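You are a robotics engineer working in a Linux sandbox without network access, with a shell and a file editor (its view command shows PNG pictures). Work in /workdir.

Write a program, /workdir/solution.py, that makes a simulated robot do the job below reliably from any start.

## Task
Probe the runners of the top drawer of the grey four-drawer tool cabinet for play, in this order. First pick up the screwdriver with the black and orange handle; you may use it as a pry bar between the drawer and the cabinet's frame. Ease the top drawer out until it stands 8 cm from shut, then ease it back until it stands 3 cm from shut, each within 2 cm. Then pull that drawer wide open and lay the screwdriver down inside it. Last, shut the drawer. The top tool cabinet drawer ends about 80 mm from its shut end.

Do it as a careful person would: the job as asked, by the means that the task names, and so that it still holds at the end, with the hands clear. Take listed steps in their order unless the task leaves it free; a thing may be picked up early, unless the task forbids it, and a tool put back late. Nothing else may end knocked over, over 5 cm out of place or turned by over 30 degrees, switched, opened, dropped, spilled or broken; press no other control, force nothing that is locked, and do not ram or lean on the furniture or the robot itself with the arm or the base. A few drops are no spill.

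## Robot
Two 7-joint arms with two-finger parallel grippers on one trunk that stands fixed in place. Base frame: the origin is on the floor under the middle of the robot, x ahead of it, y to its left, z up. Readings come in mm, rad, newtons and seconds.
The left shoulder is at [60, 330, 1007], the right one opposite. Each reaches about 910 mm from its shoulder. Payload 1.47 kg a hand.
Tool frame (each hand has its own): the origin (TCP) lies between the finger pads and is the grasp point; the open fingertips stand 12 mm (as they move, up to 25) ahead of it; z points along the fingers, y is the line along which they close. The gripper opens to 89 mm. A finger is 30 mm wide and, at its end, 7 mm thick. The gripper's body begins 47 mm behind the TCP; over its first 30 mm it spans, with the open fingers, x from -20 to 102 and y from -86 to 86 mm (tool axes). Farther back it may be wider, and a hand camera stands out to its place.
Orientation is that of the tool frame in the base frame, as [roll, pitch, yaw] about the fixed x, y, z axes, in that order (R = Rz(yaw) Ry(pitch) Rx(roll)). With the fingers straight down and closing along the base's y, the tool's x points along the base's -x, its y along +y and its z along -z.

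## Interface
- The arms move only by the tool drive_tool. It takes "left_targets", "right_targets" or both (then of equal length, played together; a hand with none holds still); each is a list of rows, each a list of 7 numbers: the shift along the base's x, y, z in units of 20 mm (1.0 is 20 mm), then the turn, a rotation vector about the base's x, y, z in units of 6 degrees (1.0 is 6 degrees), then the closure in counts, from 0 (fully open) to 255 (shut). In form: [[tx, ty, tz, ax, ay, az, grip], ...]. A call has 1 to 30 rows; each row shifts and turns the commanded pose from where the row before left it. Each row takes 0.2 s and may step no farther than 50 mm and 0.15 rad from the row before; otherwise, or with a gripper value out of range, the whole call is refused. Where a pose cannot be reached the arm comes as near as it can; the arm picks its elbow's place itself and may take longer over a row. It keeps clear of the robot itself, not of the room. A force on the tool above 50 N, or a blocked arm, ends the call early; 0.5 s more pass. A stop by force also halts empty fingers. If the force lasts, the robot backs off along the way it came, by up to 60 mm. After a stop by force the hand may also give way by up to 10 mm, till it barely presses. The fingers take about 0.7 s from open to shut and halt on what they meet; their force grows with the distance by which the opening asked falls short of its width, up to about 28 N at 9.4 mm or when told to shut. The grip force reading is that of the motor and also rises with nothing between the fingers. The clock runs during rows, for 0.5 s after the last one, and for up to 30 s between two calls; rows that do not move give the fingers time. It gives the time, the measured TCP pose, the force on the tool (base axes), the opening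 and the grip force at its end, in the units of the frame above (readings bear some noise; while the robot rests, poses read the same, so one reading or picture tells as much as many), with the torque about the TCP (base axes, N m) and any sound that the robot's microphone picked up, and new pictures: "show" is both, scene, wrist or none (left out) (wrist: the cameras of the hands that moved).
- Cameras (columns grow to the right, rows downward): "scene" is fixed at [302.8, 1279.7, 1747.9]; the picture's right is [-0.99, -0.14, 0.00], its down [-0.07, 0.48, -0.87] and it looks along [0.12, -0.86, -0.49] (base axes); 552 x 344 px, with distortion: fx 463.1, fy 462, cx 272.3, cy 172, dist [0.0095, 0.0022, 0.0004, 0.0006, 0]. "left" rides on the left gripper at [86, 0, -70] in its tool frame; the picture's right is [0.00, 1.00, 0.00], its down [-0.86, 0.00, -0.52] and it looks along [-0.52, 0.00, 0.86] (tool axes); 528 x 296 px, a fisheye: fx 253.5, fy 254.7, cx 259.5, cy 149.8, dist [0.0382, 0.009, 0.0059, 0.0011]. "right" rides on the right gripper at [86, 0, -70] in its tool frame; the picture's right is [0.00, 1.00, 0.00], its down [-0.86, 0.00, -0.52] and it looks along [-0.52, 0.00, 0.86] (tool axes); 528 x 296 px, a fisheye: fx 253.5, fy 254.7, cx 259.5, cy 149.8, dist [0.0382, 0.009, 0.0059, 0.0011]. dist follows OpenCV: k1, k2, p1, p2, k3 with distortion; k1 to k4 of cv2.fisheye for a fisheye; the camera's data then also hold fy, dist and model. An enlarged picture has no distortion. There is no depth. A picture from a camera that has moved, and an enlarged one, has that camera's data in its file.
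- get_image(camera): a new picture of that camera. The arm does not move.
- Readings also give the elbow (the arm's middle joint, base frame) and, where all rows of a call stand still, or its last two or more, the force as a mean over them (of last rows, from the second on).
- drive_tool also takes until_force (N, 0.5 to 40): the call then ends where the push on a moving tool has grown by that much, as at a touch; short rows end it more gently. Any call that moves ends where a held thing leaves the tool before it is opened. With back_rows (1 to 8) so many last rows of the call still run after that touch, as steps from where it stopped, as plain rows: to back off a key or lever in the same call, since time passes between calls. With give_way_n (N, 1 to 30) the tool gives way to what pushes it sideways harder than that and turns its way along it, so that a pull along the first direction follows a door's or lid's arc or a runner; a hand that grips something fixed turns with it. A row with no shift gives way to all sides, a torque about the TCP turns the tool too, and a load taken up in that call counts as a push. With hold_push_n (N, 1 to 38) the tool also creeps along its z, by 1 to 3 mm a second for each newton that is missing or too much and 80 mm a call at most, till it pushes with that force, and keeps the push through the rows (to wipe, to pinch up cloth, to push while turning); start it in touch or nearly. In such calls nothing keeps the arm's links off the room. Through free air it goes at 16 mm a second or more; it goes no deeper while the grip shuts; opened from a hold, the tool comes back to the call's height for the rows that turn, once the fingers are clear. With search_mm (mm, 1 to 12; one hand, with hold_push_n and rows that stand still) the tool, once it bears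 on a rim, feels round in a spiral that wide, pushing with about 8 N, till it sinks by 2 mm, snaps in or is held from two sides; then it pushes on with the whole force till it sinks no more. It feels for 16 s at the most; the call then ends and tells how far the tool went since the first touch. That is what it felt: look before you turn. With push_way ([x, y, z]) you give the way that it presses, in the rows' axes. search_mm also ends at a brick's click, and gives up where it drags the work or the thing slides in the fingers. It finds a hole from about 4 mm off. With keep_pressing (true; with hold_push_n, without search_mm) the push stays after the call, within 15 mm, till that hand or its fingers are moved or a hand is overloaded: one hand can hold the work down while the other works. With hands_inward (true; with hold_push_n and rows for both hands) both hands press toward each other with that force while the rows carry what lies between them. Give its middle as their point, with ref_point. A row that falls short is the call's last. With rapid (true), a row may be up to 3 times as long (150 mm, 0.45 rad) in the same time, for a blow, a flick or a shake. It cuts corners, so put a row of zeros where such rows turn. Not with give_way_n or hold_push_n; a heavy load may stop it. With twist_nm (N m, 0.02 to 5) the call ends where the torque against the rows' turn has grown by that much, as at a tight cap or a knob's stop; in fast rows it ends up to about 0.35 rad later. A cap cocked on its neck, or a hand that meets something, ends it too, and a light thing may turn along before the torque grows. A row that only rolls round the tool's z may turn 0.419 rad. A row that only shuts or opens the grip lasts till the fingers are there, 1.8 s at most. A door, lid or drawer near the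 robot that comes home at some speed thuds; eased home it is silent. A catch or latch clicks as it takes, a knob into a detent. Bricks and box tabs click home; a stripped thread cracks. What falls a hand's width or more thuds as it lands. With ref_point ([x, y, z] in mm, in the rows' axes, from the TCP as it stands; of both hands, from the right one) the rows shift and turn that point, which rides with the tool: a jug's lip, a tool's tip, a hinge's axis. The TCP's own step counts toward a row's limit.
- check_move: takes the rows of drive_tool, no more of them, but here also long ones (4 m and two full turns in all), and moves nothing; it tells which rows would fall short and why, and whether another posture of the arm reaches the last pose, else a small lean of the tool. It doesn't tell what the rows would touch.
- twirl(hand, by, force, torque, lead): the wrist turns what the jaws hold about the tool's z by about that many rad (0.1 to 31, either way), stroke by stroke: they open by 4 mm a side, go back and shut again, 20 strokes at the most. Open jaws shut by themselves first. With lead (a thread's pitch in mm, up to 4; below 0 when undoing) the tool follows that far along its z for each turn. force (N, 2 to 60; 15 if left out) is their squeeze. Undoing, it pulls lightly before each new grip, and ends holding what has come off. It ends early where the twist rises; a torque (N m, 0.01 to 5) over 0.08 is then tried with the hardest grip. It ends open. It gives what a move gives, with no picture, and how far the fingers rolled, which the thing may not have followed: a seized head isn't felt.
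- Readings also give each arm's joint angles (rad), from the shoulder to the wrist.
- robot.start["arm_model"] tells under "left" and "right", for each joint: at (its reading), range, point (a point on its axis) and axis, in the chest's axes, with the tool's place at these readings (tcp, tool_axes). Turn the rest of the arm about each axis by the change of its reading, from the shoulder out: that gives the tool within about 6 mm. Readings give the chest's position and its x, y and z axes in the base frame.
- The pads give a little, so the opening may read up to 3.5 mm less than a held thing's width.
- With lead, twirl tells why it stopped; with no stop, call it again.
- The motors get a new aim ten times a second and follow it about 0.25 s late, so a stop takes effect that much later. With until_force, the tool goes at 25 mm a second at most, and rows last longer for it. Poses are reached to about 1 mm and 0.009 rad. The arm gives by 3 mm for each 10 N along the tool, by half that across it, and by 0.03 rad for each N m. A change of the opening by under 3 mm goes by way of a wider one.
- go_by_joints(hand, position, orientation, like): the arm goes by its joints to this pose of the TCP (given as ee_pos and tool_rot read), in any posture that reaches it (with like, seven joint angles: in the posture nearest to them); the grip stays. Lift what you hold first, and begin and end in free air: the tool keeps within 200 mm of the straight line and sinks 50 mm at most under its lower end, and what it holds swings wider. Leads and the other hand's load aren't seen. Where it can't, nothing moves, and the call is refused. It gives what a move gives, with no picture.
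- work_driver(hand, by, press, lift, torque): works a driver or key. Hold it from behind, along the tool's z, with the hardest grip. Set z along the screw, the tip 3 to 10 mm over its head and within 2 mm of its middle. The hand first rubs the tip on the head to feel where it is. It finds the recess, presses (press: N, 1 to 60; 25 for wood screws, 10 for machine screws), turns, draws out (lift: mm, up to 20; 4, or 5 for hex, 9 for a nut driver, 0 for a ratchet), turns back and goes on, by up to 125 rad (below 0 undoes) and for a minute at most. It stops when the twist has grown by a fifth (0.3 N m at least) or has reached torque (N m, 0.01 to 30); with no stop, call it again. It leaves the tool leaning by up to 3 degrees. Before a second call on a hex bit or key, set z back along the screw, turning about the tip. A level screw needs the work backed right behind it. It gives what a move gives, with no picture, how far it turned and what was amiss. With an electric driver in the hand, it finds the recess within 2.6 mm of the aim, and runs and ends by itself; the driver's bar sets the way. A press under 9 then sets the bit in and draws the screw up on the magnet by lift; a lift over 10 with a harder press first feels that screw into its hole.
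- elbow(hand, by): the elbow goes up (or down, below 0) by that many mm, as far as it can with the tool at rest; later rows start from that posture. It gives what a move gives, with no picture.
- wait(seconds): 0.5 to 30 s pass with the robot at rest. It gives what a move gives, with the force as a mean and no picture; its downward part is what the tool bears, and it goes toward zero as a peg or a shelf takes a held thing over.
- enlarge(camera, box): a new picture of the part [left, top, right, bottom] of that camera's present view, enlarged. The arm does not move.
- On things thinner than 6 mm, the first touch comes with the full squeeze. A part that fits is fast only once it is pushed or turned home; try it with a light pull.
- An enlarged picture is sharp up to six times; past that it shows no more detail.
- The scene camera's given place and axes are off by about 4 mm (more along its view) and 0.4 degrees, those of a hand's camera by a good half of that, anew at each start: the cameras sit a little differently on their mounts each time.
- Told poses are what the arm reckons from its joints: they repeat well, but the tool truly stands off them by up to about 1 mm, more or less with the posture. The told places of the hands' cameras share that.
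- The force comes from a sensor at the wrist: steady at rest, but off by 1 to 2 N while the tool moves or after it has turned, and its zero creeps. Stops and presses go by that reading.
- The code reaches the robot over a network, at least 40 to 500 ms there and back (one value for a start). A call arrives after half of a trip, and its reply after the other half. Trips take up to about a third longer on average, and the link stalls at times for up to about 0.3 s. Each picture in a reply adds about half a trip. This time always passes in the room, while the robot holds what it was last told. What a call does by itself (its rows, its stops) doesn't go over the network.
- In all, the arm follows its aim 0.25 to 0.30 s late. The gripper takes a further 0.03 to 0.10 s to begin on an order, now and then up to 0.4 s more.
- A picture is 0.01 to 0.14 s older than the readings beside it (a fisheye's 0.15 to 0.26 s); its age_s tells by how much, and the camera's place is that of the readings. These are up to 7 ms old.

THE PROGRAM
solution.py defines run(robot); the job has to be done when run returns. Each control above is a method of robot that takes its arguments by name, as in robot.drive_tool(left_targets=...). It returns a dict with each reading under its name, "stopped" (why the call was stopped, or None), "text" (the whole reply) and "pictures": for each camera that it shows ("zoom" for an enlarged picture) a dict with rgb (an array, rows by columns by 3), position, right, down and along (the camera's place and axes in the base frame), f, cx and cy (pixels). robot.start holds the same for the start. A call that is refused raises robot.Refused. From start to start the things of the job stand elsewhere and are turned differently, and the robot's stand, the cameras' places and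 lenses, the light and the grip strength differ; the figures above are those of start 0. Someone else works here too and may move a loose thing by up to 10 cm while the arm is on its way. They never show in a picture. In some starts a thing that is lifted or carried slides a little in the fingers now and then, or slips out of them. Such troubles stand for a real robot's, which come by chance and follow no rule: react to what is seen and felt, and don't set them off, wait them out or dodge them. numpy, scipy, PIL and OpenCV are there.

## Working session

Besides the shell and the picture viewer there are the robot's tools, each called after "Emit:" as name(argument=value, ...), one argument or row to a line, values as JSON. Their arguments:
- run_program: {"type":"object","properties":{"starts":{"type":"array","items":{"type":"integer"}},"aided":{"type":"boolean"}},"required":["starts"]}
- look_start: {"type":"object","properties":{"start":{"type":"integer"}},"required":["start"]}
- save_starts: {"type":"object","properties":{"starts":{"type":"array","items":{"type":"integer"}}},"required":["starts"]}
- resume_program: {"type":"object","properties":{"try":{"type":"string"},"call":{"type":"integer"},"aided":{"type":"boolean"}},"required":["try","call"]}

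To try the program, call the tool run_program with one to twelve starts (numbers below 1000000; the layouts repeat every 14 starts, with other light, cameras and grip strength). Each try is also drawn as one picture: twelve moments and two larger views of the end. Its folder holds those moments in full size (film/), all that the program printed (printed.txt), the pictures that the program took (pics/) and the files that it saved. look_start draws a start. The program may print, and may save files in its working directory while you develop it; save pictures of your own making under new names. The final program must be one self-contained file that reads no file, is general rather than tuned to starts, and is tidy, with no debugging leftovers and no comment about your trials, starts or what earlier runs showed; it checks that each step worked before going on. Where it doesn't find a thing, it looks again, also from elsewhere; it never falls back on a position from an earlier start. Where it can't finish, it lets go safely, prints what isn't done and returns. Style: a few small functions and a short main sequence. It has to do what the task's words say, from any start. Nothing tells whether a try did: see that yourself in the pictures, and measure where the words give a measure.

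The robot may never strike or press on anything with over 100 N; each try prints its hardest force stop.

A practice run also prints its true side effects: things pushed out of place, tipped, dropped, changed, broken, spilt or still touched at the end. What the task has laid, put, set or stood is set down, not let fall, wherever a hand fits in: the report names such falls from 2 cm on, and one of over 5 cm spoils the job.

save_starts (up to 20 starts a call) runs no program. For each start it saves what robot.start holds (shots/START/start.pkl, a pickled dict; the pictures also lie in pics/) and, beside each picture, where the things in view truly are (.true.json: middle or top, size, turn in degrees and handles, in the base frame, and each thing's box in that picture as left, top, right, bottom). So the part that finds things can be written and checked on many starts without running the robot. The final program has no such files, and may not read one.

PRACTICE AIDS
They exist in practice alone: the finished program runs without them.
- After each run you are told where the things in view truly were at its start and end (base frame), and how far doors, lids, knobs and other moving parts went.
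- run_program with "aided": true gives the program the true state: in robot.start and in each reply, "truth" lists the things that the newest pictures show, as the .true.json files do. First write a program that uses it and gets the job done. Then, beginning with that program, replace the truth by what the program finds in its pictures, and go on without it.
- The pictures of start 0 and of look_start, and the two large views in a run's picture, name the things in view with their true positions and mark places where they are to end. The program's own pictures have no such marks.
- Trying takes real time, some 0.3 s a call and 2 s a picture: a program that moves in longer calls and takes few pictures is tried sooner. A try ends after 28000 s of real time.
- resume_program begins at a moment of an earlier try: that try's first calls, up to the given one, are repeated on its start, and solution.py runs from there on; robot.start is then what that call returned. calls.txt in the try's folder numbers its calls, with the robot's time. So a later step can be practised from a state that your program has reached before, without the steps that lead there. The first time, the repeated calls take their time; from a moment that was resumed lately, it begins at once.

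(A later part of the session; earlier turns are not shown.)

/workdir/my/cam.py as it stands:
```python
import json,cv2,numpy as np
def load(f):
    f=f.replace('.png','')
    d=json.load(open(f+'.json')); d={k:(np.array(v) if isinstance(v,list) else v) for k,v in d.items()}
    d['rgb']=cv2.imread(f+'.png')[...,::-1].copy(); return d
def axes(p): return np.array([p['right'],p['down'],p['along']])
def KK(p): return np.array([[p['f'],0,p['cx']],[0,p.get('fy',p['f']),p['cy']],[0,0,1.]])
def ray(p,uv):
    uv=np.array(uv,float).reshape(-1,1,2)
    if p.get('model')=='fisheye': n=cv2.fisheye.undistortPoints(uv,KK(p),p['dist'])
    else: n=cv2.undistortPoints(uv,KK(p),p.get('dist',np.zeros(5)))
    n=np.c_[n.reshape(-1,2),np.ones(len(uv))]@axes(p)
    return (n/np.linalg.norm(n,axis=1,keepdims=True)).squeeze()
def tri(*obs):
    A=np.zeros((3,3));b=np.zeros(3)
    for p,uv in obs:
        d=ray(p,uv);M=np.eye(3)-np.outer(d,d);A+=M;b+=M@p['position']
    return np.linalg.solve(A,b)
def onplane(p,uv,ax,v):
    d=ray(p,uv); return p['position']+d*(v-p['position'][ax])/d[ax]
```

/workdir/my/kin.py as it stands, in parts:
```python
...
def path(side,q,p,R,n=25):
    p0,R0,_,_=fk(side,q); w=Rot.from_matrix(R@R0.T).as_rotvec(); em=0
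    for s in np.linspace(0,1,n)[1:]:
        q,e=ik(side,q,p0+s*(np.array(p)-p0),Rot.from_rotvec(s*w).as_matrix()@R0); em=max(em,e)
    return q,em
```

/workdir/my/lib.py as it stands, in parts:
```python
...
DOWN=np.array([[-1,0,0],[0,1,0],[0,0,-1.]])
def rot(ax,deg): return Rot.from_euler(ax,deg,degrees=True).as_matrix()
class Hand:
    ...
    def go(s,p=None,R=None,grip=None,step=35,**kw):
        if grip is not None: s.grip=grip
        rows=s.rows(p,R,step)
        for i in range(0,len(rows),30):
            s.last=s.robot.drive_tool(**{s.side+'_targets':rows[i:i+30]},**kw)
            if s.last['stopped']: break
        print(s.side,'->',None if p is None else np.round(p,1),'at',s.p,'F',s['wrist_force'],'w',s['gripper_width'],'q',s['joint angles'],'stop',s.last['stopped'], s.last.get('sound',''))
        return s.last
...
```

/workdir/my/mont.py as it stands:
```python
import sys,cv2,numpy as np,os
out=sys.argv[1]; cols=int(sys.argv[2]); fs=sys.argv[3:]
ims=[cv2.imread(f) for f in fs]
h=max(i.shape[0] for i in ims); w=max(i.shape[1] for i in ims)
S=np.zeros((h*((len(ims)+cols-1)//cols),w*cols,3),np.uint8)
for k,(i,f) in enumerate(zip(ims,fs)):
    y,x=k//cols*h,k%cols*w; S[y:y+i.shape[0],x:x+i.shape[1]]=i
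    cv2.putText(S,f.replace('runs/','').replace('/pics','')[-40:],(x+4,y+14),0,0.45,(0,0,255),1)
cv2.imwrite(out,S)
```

View /workdir/runs/004_start0/film.png

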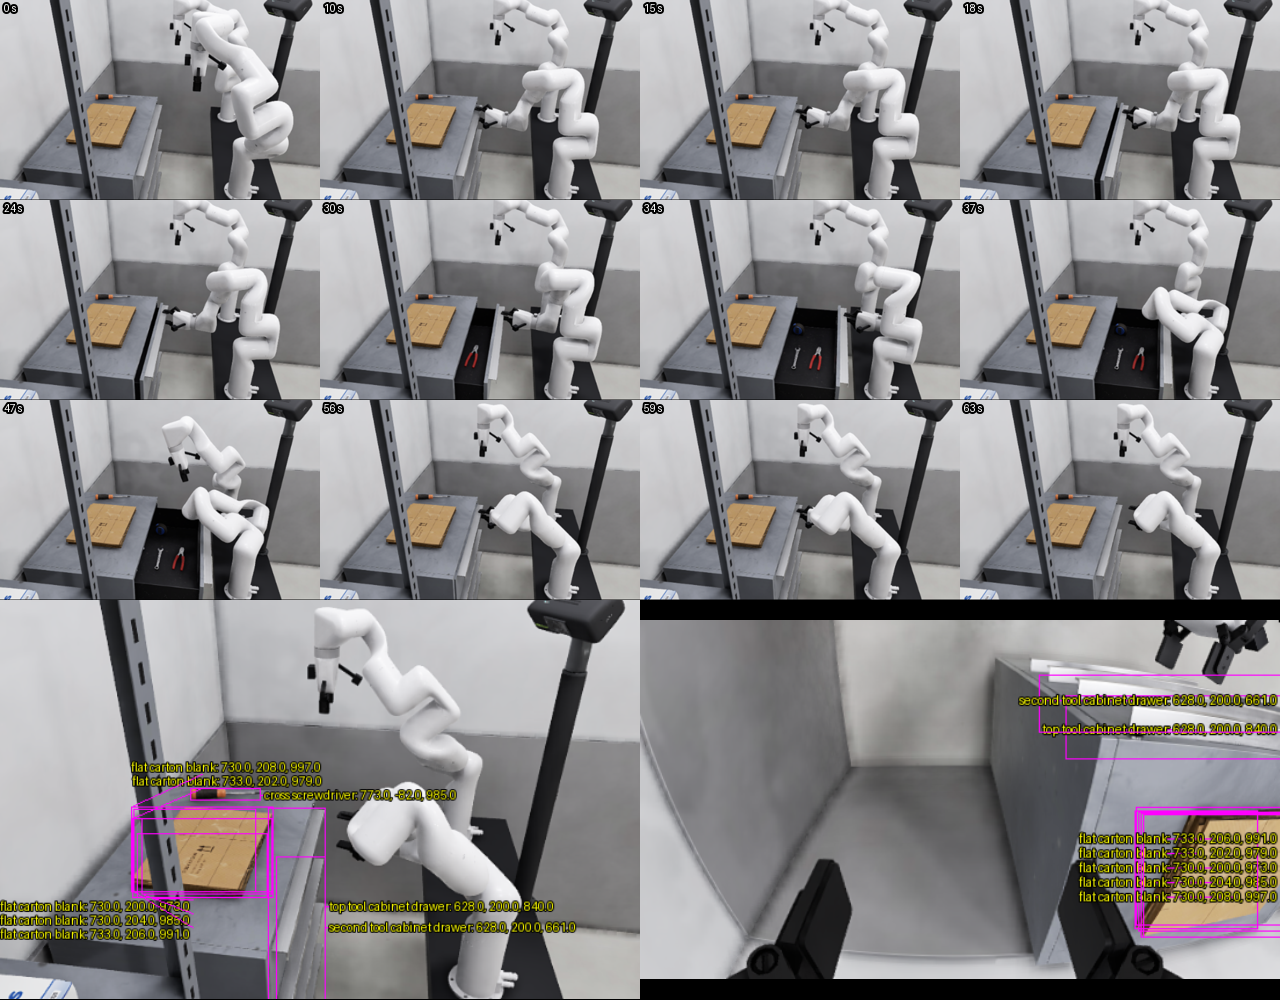

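```bash
cd /workdir/runs/004_start0/pics; python3 /workdir/my/mont.py /workdir/my/m.png 3 002_left.png 004_left.png 007_left.png 037_right.png 038_right.png 039_right.png 007_scene.png 033_scene.png 038_scene.png
```

```text
(no output)
```

View /workdir/my/m.png

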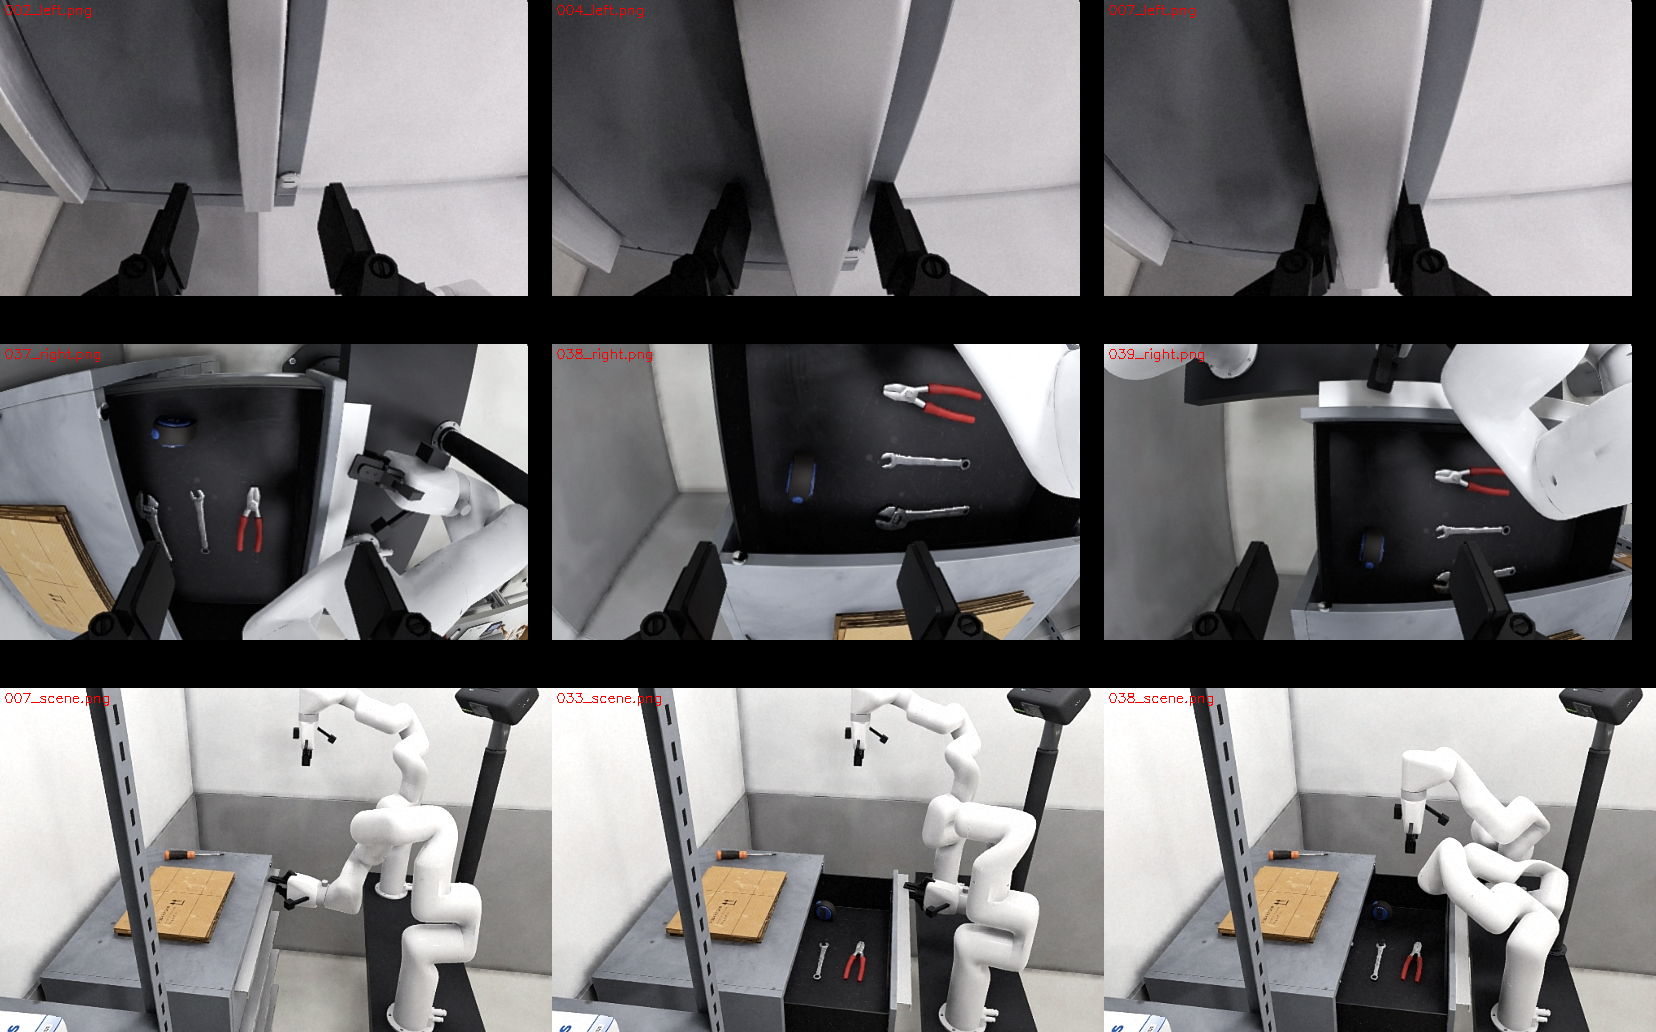

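```bash
cd /workdir && cat >> my/cam.py <<'E'
def project(p,X):
    X=np.asarray(X,float); c=((X.reshape(-1,3)-p['position'])@axes(p).T).reshape(-1,1,3); z=np.zeros(3)
    if p.get('model')=='fisheye': uv=cv2.fisheye.projectPoints(c,z,z,KK(p),p['dist'])[0]
    else: uv=cv2.projectPoints(c,z,z,KK(p),p.get('dist',np.zeros(5)))[0]
    uv[c[:,0,2]<=0]=-99
    return uv.reshape(X.shape[:-1]+(2,))
def ortho(p,o,a,b,na,nb):
    g=np.array(o)+np.arange(na)[None,:,None]*np.array(a)+np.arange(nb)[:,None,None]*np.array(b)
    return cv2.remap(p['rgb'],project(p,g).astype(np.float32),None,cv2.INTER_CUBIC)
E
python3 - <<'E'
import sys; sys.path.insert(0,'/workdir/my')
from cam import *
np.set_printoptions(precision=1,suppress=True)
P=lambda n: load('/workdir/runs/004_start0/pics/'+n)
a,b,c=P('037_right'),P('038_right'),P('039_right')
print('ring',tri((a,(205,207)),(b,(413,121)),(c,(402,186))))
print('pliers nose',tri((a,(253,143)),(b,(331,50)),(c,(331,132))))
print('panel top right corner outer',tri((a,(346,36)),(c,(196,65))))
print('panel top right corner inner',tri((a,(331,35)),(c,(197,77))))
print('handle end',tri((a,(370,61)),(c,(215,38))))
print('pole',onplane(a,(445,91),2,740))
ims=[]
for p in (a,b,c):
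    im=ortho(p,[150,-180,772],[0,1,0],[1,0,0],760,450); im=(255*(im/255.)**0.55).astype(np.uint8)
    for x in range(200,600,100): cv2.line(im,(0,x-150),(760,x-150),(0,255,0),1); cv2.putText(im,str(x),(0,x-150),0,.4,(255,255,0))
    for y in range(-100,600,100): cv2.line(im,(y+180,0),(y+180,450),(0,255,0),1); cv2.putText(im,str(y),(y+180,10),0,.4,(255,255,0))
    ims.append(im)
s=load('/workdir/shots/6/pics/000_scene'); t=np.array([318.1,227.8,1182.7])
im=ortho(s,t+[380*.8,0,330],[-.8,0,0],[0,0,-.8],760,450)
for x in range(-250,300,50): cv2.line(im,(int(380+x/.8),0),(int(380+x/.8),450),(0,255,0),1); cv2.putText(im,str(x),(int(380+x/.8),10),0,.4,(255,0,0))
for z in range(0,330,50): cv2.line(im,(0,int((330-z)/.8)),(760,int((330-z)/.8)),(0,255,0),1); cv2.putText(im,str(z),(0,int((330-z)/.8)),0,.4,(255,0,0))
ims.append(im)
cv2.imwrite('/workdir/my/m.png',np.vstack([np.hstack(ims[:2]),np.hstack(ims[2:])])[...,::-1])
E
```

```text
ring [448.4 258.4 816.9]
pliers nose [340.8  96.  817.7]
panel top right corner outer [ 240.5 -111.7  959.9]
panel top right corner inner [ 255.2 -111.3  955.9]
handle end [208.9 -87.9 959.7]
pole [-98.8  -1.2 740. ]
```

View /workdir/my/m.png

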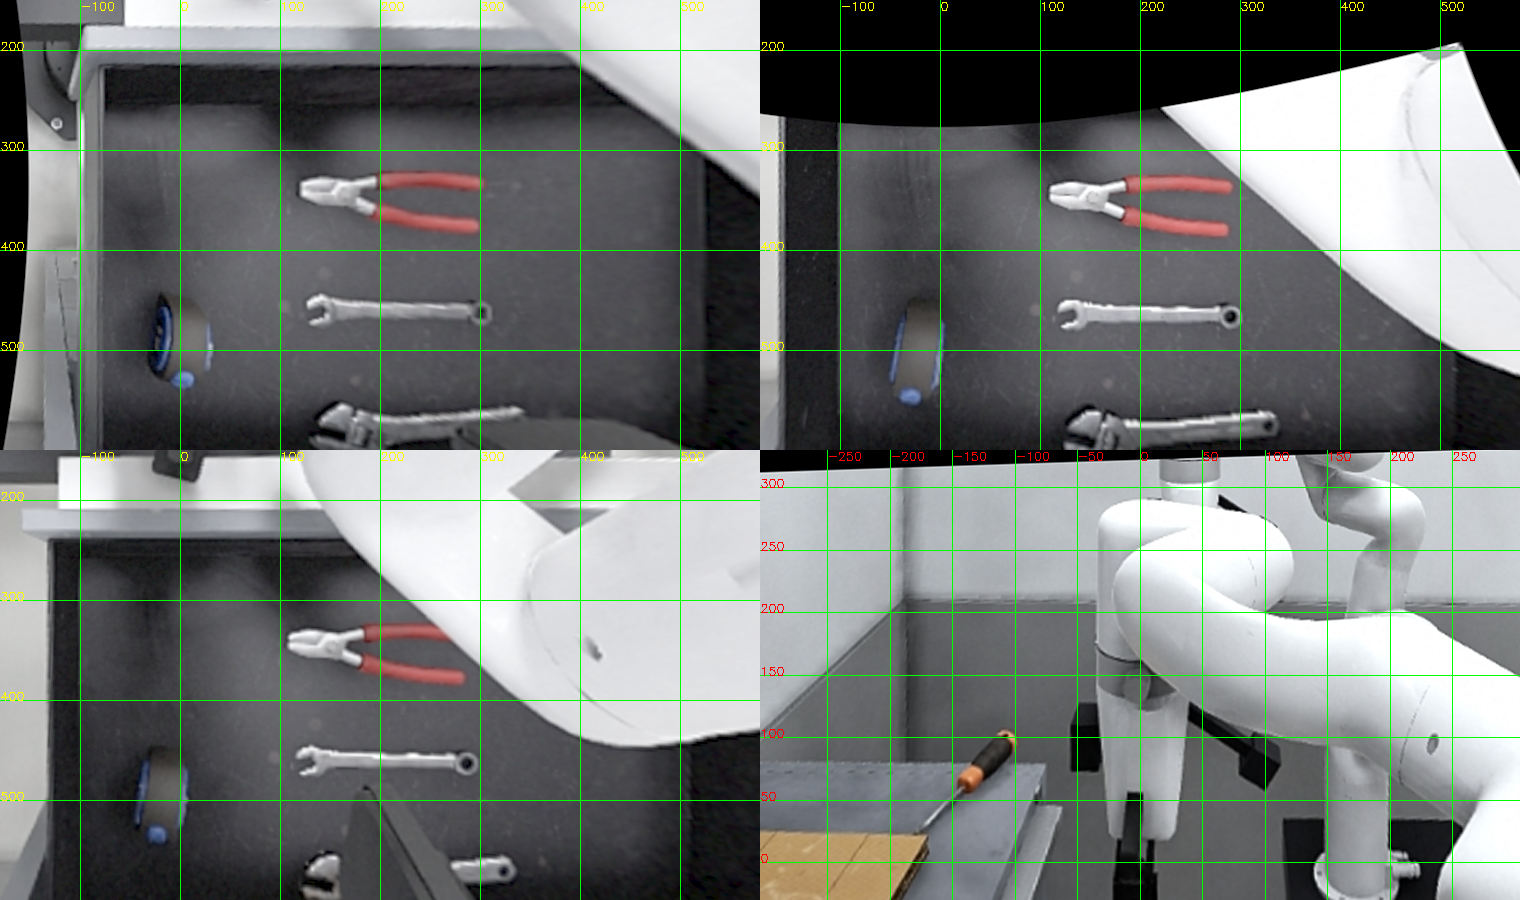

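```bash
cd /workdir && python3 - <<'E'
import sys; sys.path.insert(0,'/workdir/my')
from cam import *
np.set_printoptions(precision=1,suppress=True)
P=lambda n: load('/workdir/runs/004_start0/pics/'+n)
a,b,c,s=P('037_right'),P('038_right'),P('039_right'),P('038_scene')
print('ring',tri((a,(205,207)),(b,(413,121)),(c,(402,186)),(s,(273,289))))
print('pliers nose',tri((a,(253,143)),(b,(331,50)),(c,(331,132)),(s,(313,253))))
for p in (a,b,c): print(p['position'],p['age_s'])
E
cat my/lib.py > solution.py; cat >> solution.py <<'E'
def run(robot):
    np.set_printoptions(precision=2,suppress=True,linewidth=200)
    L=Hand(robot,'left')
    RR=lambda psi: rot('z',psi)@rot('x',90)@rot('y',-90)@DOWN
    L.go([396,0,1080],RR(-10))
    L.go([416,0,930],RR(0),grip=80)
    for psi in (10,0,-10,-20,-30):
        for y in (0,40,70,100,130,160):
            rows=[[0,y/20,0,0,0,psi/6,80]]+[[-2.0,0,0,0,0,0,80]]*7+[[-.5,0,0,0,0,0,80]]*2
            print(psi,y,robot.check_move(left_targets=rows)['text'][:130])
    for psi,y in ((0,110),(-10,70)):
        L.go([416,y,930],RR(psi))
        for x in (340,260,200,160,130,260,416): L.go([x,y,930],RR(psi),step=20)
E
```

```text
ring [453.9 277.7 791.8]
pliers nose [342.1 104.7 794.7]
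[ 328.6 -134.5 1221.3] 0.207
[ 292.5    0.2 1171.8] 0.203
[ 289.8  -34.1 1265.3] 0.211
```

Emit:
run_program(
  starts=[0],
  aided=true,
)

```text
start 0: the program ran to its end; ended at 33 s after 48 calls; force stops 0; side effects: none; picture: runs/005_start0/film.png
truly, at the start (base frame, mm): cross screwdriver middle [773.0, -82.0, 985.0], turned -164.0 degrees; top tool cabinet drawer middle [628.0, 200.0, 840.0], slid to 0.0 (shut 0.0, open 375.0)
truly, at the end (base frame, mm): cross screwdriver middle [773.0, -82.0, 985.0], turned -164.0 degrees; top tool cabinet drawer middle [628.0, 200.0, 840.0], slid to 0.0 (shut 0.0, open 375.0); flat carton blank middle [730.0, 200.0, 973.0], turned -89.0 degrees; flat carton blank middle [730.0, 204.0, 985.0], turned -90.0 degrees; flat carton blank middle [733.0, 202.0, 979.0], turned -92.0 degrees; flat carton blank middle [730.0, 208.0, 997.0], turned -91.0 degrees; flat carton blank middle [733.0, 206.0, 991.0], turned -88.0 degrees; second tool cabinet drawer middle [628.0, 200.0, 661.0], slid to 0.0 (shut 0.0, open 375.0)
truly, parts that move: top tool cabinet drawer slides from 0 (shut) to 375 (open) mm: 0 at the start, 0 to 0 on the way, 0 at the end; second tool cabinet drawer slides from 0 (shut) to 375 (open) mm: 0 at the start, 0 to 0 on the way, 0 at the end
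ody; short by 14.0 mm and 0.0 rad; an
-30 100 left hand would fall short: row 3, 4, 5, 6, 7, 8, 9, 10 (row 3: the arm would meet the robot's body; short by 20.0 mm and 0.0 rad;
-30 130 left hand would fall short: row 3, 4, 5, 6, 7, 8, 9, 10 (row 3: joint 1, 4 at its end (1 is at the shoulder); short by 19.0 mm and
-30 160 left hand would fall short: row 3, 4, 5, 6, 7, 8, 9, 10 (row 3: joint 4 at its end (1 is at the shoulder); short by 29.0 mm and 0.
left -> [416 110 930] at [415.5 109.1 930.6] F [0.2 0.  0. ] w 60.8 q [ 1.4  -0.05 -0.34  2.85 -2.06  1.41 -1.88] stop None 
left -> [340 110 930] at [340.4 110.2 929.8] F [-0.1 -0.4 -0.2] w 60.8 q [ 1.55 -0.1  -0.15  2.94 -1.74  1.54 -1.88] stop None 
left -> [260 110 930] at [259.5 109.8 929.9] F [ 0.2 -0.6 -0.3] w 60.8 q [ 1.73 -0.1   0.07  2.93 -1.35  1.63 -1.89] stop None 
left -> [200 110 930] at [200.8 110.5 930. ] F [-0.1 -0.5 -0.3] w 60.8 q [ 1.85 -0.04  0.22  2.86 -1.1   1.71 -1.86] stop None 
left -> [160 110 930] at [159.7 109.6 930. ] F [ 0.2 -0.6 -0.5] w 60.8 q [ 1.91  0.02  0.3   2.77 -0.96  1.78 -1.85] stop None 
left -> [130 110 930] at [130.5 110.3 930. ] F [-0.1 -0.3 -0.3] w 60.8 q [ 1.95  0.08  0.35  2.71 -0.89  1.83 -1.84] stop None 
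left -> [260 110 930] at [259.9 110.3 930. ] F [-0.1 -0.6 -0.5] w 60.8 q [ 1.83 -0.1  -0.03  2.93 -1.35  1.65 -1.87] stop None 
left -> [416 110 930] at [416.3 110.2 930.4] F [ 0.  -0.4 -0.5] w 60.8 q [ 1.41 -0.04 -0.34  2.85 -2.05  1.43 -1.87] stop None 
left -> [416  70 930] at [415.   69.6 929.4] F [-0.1 -0.5 -0.1] w 60.8 q [ 1.39 -0.03 -0.35  2.84 -2.25  1.36 -1.84] stop None 
left -> [340  70 930] at [340.2  69.8 930.4] F [ 0.4 -0.8 -0.3] w 60.8 q [ 1.52 -0.12 -0.17  2.94 -1.95  1.46 -1.88] stop None 
left -> [260  70 930] at [260.4  70.9 929.4] F [-0.1 -0.7 -0.4] w 60.8 q [ 1.71 -0.11  0.06  2.94 -1.54  1.58 -1.88] stop None 
left -> [200  70 930] at [199.3  69.5 930.3] F [-0.2 -0.9 -0.4] w 60.8 q [ 1.83 -0.05  0.21  2.87 -1.28  1.66 -1.88] stop None 
left -> [160  70 930] at [159.8  70.4 930. ] F [-0.1 -0.7  0.2] w 60.8 q [ 1.9   0.    0.29  2.8  -1.15  1.72 -1.87] stop None 
left -> [130  70 930] at [130.1  69.3 930.2] F [-0.2 -0.9 -0.1] w 60.8 q [ 1.94  0.05  0.35  2.74 -1.06  1.76 -1.88] stop None 
left -> [260  70 930] at [261.   70.6 930. ] F [-0.2 -0.8 -0.6] w 60.8 q [ 1.78 -0.12 -0.01  2.94 -1.55  1.58 -1.89] stop None 
left -> [416  70 930] at [416.4  69.8 930.4] F [-0.3 -0.7 -0.5] w 60.8 q [ 1.36 -0.04 -0.33  2.84 -2.25  1.36 -1.83] stop None
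```

```bash
cd /workdir && cat $(ls -d runs/* | tail -1)/printed.txt
```

```text
left -> [ 396    0 1080] at [ 396.3   -1.2 1080.7] F [ 0.2 -0.4 -0.2] w 88.7 q [ 1.45 -0.37 -0.27  2.64 -2.    1.23 -2.38] stop None 
left -> [416   0 930] at [416.1   1.1 929.8] F [ 0.  -0.5 -0.2] w 60.8 q [ 1.5   0.22 -0.28  2.52 -1.87  1.39 -1.93] stop None 
10 0 left hand would fall short: row 7, 8, 9, 10 (row 7: the arm would meet the robot's body; short by 40.0 mm and 0.0 rad; no clear po
10 40 left hand would fall short: row 7, 8, 9, 10 (row 7: the arm would meet the robot's body; short by 34.0 mm and 0.0 rad; no clear po
10 70 left hand would fall short: row 7, 8, 9, 10 (row 7: the arm would meet the robot's body; short by 29.0 mm and 0.0 rad; no clear po
10 100 left hand would fall short: row 7, 8, 9, 10 (row 7: the arm would meet the robot's body; short by 21.0 mm and 0.0 rad; no clear po
10 130 every row is in reach
10 160 every row is in reach
0 0 left hand would fall short: row 7, 8, 9, 10 (row 7: the arm would meet the robot's body; short by 36.0 mm and 0.0 rad; no clear po
0 40 left hand would fall short: row 7, 8, 9, 10 (row 7: the arm would meet the robot's body; short by 35.0 mm and 0.0 rad; no clear po
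0 70 left hand would fall short: row 7 (row 7: the arm would meet the robot's body; short by 10.0 mm and 0.0 rad; another posture of th
0 100 every row is in reach
0 130 every row is in reach
0 160 left hand would fall short: row 8, 9, 10 (row 8: the arm would meet the robot's body; short by 37.0 mm and 0.0 rad; another postur
-10 0 left hand would fall short: row 7, 8, 9, 10 (row 7: the arm would meet the robot's body; short by 34.0 mm and 0.0 rad; no clear po
-10 40 every row is in reach
-10 70 every row is in reach
-10 100 every row is in reach
-10 130 every row is in reach
-10 160 left hand would fall short: row 3, 4, 5, 6, 7, 8, 9, 10 (row 3: joint 1 at its end (1 is at the shoulder); short by 25.0 mm and 0.
-20 0 every row is in reach
-20 40 every row is in reach
-20 70 every row is in reach
-20 100 left hand would fall short: row 4, 5, 6, 7, 8, 9, 10 (row 4: the arm would meet the robot's body; short by 24.0 mm and 0.0 rad; an
-20 130 left hand would fall short: row 3, 4, 5, 6, 7, 8, 9, 10 (row 3: joint 1 at its end (1 is at the shoulder); short by 21.0 mm and 0.
-20 160 left hand would fall short: row 3, 4, 5, 6, 7, 8, 9, 10 (row 3: joint 1 at its end (1 is at the shoulder); short by 27.0 mm and 0.
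-30 0 every row is in reach
-30 40 every row is in reach
-30 70 left hand would fall short: row 4, 5, 6, 7, 8, 9, 10 (row 4: the arm would meet the robot's body; short by 14.0 mm and 0.0 rad; an
-30 100 left hand would fall short: row 3, 4, 5, 6, 7, 8, 9, 10 (row 3: the arm would meet the robot's body; short by 20.0 mm and 0.0 rad;
-30 130 left hand would fall short: row 3, 4, 5, 6, 7, 8, 9, 10 (row 3: joint 1, 4 at its end (1 is at the shoulder); short by 19.0 mm and
-30 160 left hand would fall short: row 3, 4, 5, 6, 7, 8, 9, 10 (row 3: joint 4 at its end (1 is at the shoulder); short by 29.0 mm and 0.
left -> [416 110 930] at [415.5 109.1 930.6] F [0.2 0.  0. ] w 60.8 q [ 1.4  -0.05 -0.34  2.85 -2.06  1.41 -1.88] stop None 
left -> [340 110 930] at [340.4 110.2 929.8] F [-0.1 -0.4 -0.2] w 60.8 q [ 1.55 -0.1  -0.15  2.94 -1.74  1.54 -1.88] stop None 
left -> [260 110 930] at [259.5 109.8 929.9] F [ 0.2 -0.6 -0.3] w 60.8 q [ 1.73 -0.1   0.07  2.93 -1.35  1.63 -1.89] stop None 
left -> [200 110 930] at [200.8 110.5 930. ] F [-0.1 -0.5 -0.3] w 60.8 q [ 1.85 -0.04  0.22  2.86 -1.1   1.71 -1.86] stop None 
left -> [160 110 930] at [159.7 109.6 930. ] F [ 0.2 -0.6 -0.5] w 60.8 q [ 1.91  0.02  0.3   2.77 -0.96  1.78 -1.85] stop None 
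left -> [130 110 930] at [130.5 110.3 930. ] F [-0.1 -0.3 -0.3] w 60.8 q [ 1.95  0.08  0.35  2.71 -0.89  1.83 -1.84] stop None 
left -> [260 110 930] at [259.9 110.3 930. ] F [-0.1 -0.6 -0.5] w 60.8 q [ 1.83 -0.1  -0.03  2.93 -1.35  1.65 -1.87] stop None 
left -> [416 110 930] at [416.3 110.2 930.4] F [ 0.  -0.4 -0.5] w 60.8 q [ 1.41 -0.04 -0.34  2.85 -2.05  1.43 -1.87] stop None 
left -> [416  70 930] at [415.   69.6 929.4] F [-0.1 -0.5 -0.1] w 60.8 q [ 1.39 -0.03 -0.35  2.84 -2.25  1.36 -1.84] stop None 
left -> [340  70 930] at [340.2  69.8 930.4] F [ 0.4 -0.8 -0.3] w 60.8 q [ 1.52 -0.12 -0.17  2.94 -1.95  1.46 -1.88] stop None 
left -> [260  70 930] at [260.4  70.9 929.4] F [-0.1 -0.7 -0.4] w 60.8 q [ 1.71 -0.11  0.06  2.94 -1.54  1.58 -1.88] stop None 
left -> [200  70 930] at [199.3  69.5 930.3] F [-0.2 -0.9 -0.4] w 60.8 q [ 1.83 -0.05  0.21  2.87 -1.28  1.66 -1.88] stop None 
left -> [160  70 930] at [159.8  70.4 930. ] F [-0.1 -0.7  0.2] w 60.8 q [ 1.9   0.    0.29  2.8  -1.15  1.72 -1.87] stop None 
left -> [130  70 930] at [130.1  69.3 930.2] F [-0.2 -0.9 -0.1] w 60.8 q [ 1.94  0.05  0.35  2.74 -1.06  1.76 -1.88] stop None 
left -> [260  70 930] at [261.   70.6 930. ] F [-0.2 -0.8 -0.6] w 60.8 q [ 1.78 -0.12 -0.01  2.94 -1.55  1.58 -1.89] stop None 
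left -> [416  70 930] at [416.4  69.8 930.4] F [-0.3 -0.7 -0.5] w 60.8 q [ 1.36 -0.04 -0.33  2.84 -2.25  1.36 -1.83] stop None 
```

```bash
cd /workdir && cat my/lib.py > solution.py; cat >> solution.py <<'E'
import json
def tr(r,name): return [t for t in r['truth'] if name in t['name']][0]
def frame(heading,lean): return rot('z',heading)@rot('y',-lean)@np.diag([1.,-1,-1])
def run(robot):
    np.set_printoptions(precision=2,suppress=True,linewidth=200)
    L=Hand(robot,'left'); Rr=Hand(robot,'right')
    json.dump(robot.start['truth'],open('truth.json','w'))
    hx,hy,hz=tr(robot.start,'drawer')['handles'][0]; s=tr(robot.start,'screwdriver')
    Rr.go([450,-300,1220],frame(90,0))
    L.go([300,150,1250],DOWN,show='wrist')
    L.go([300,100,1130],rot('y',-20)@DOWN,show='wrist')
    def view(c,R): Rr.go(np.array(c)-R@[86,0,-70],R,show='wrist')
    view([hx+200,hy-250,1330],frame(20,31))
    view([hx+150,hy-120,1330],frame(60,20))
    h=np.array(s['handles'][0]); rad=np.degrees(np.arctan2(h[1]+330,h[0]-60)); hd=rad+(s['yaw']-rad+90)%180-90
    R=frame(hd,31); view(h+[0,0,190],R)
E
```

```text
(no output)
```

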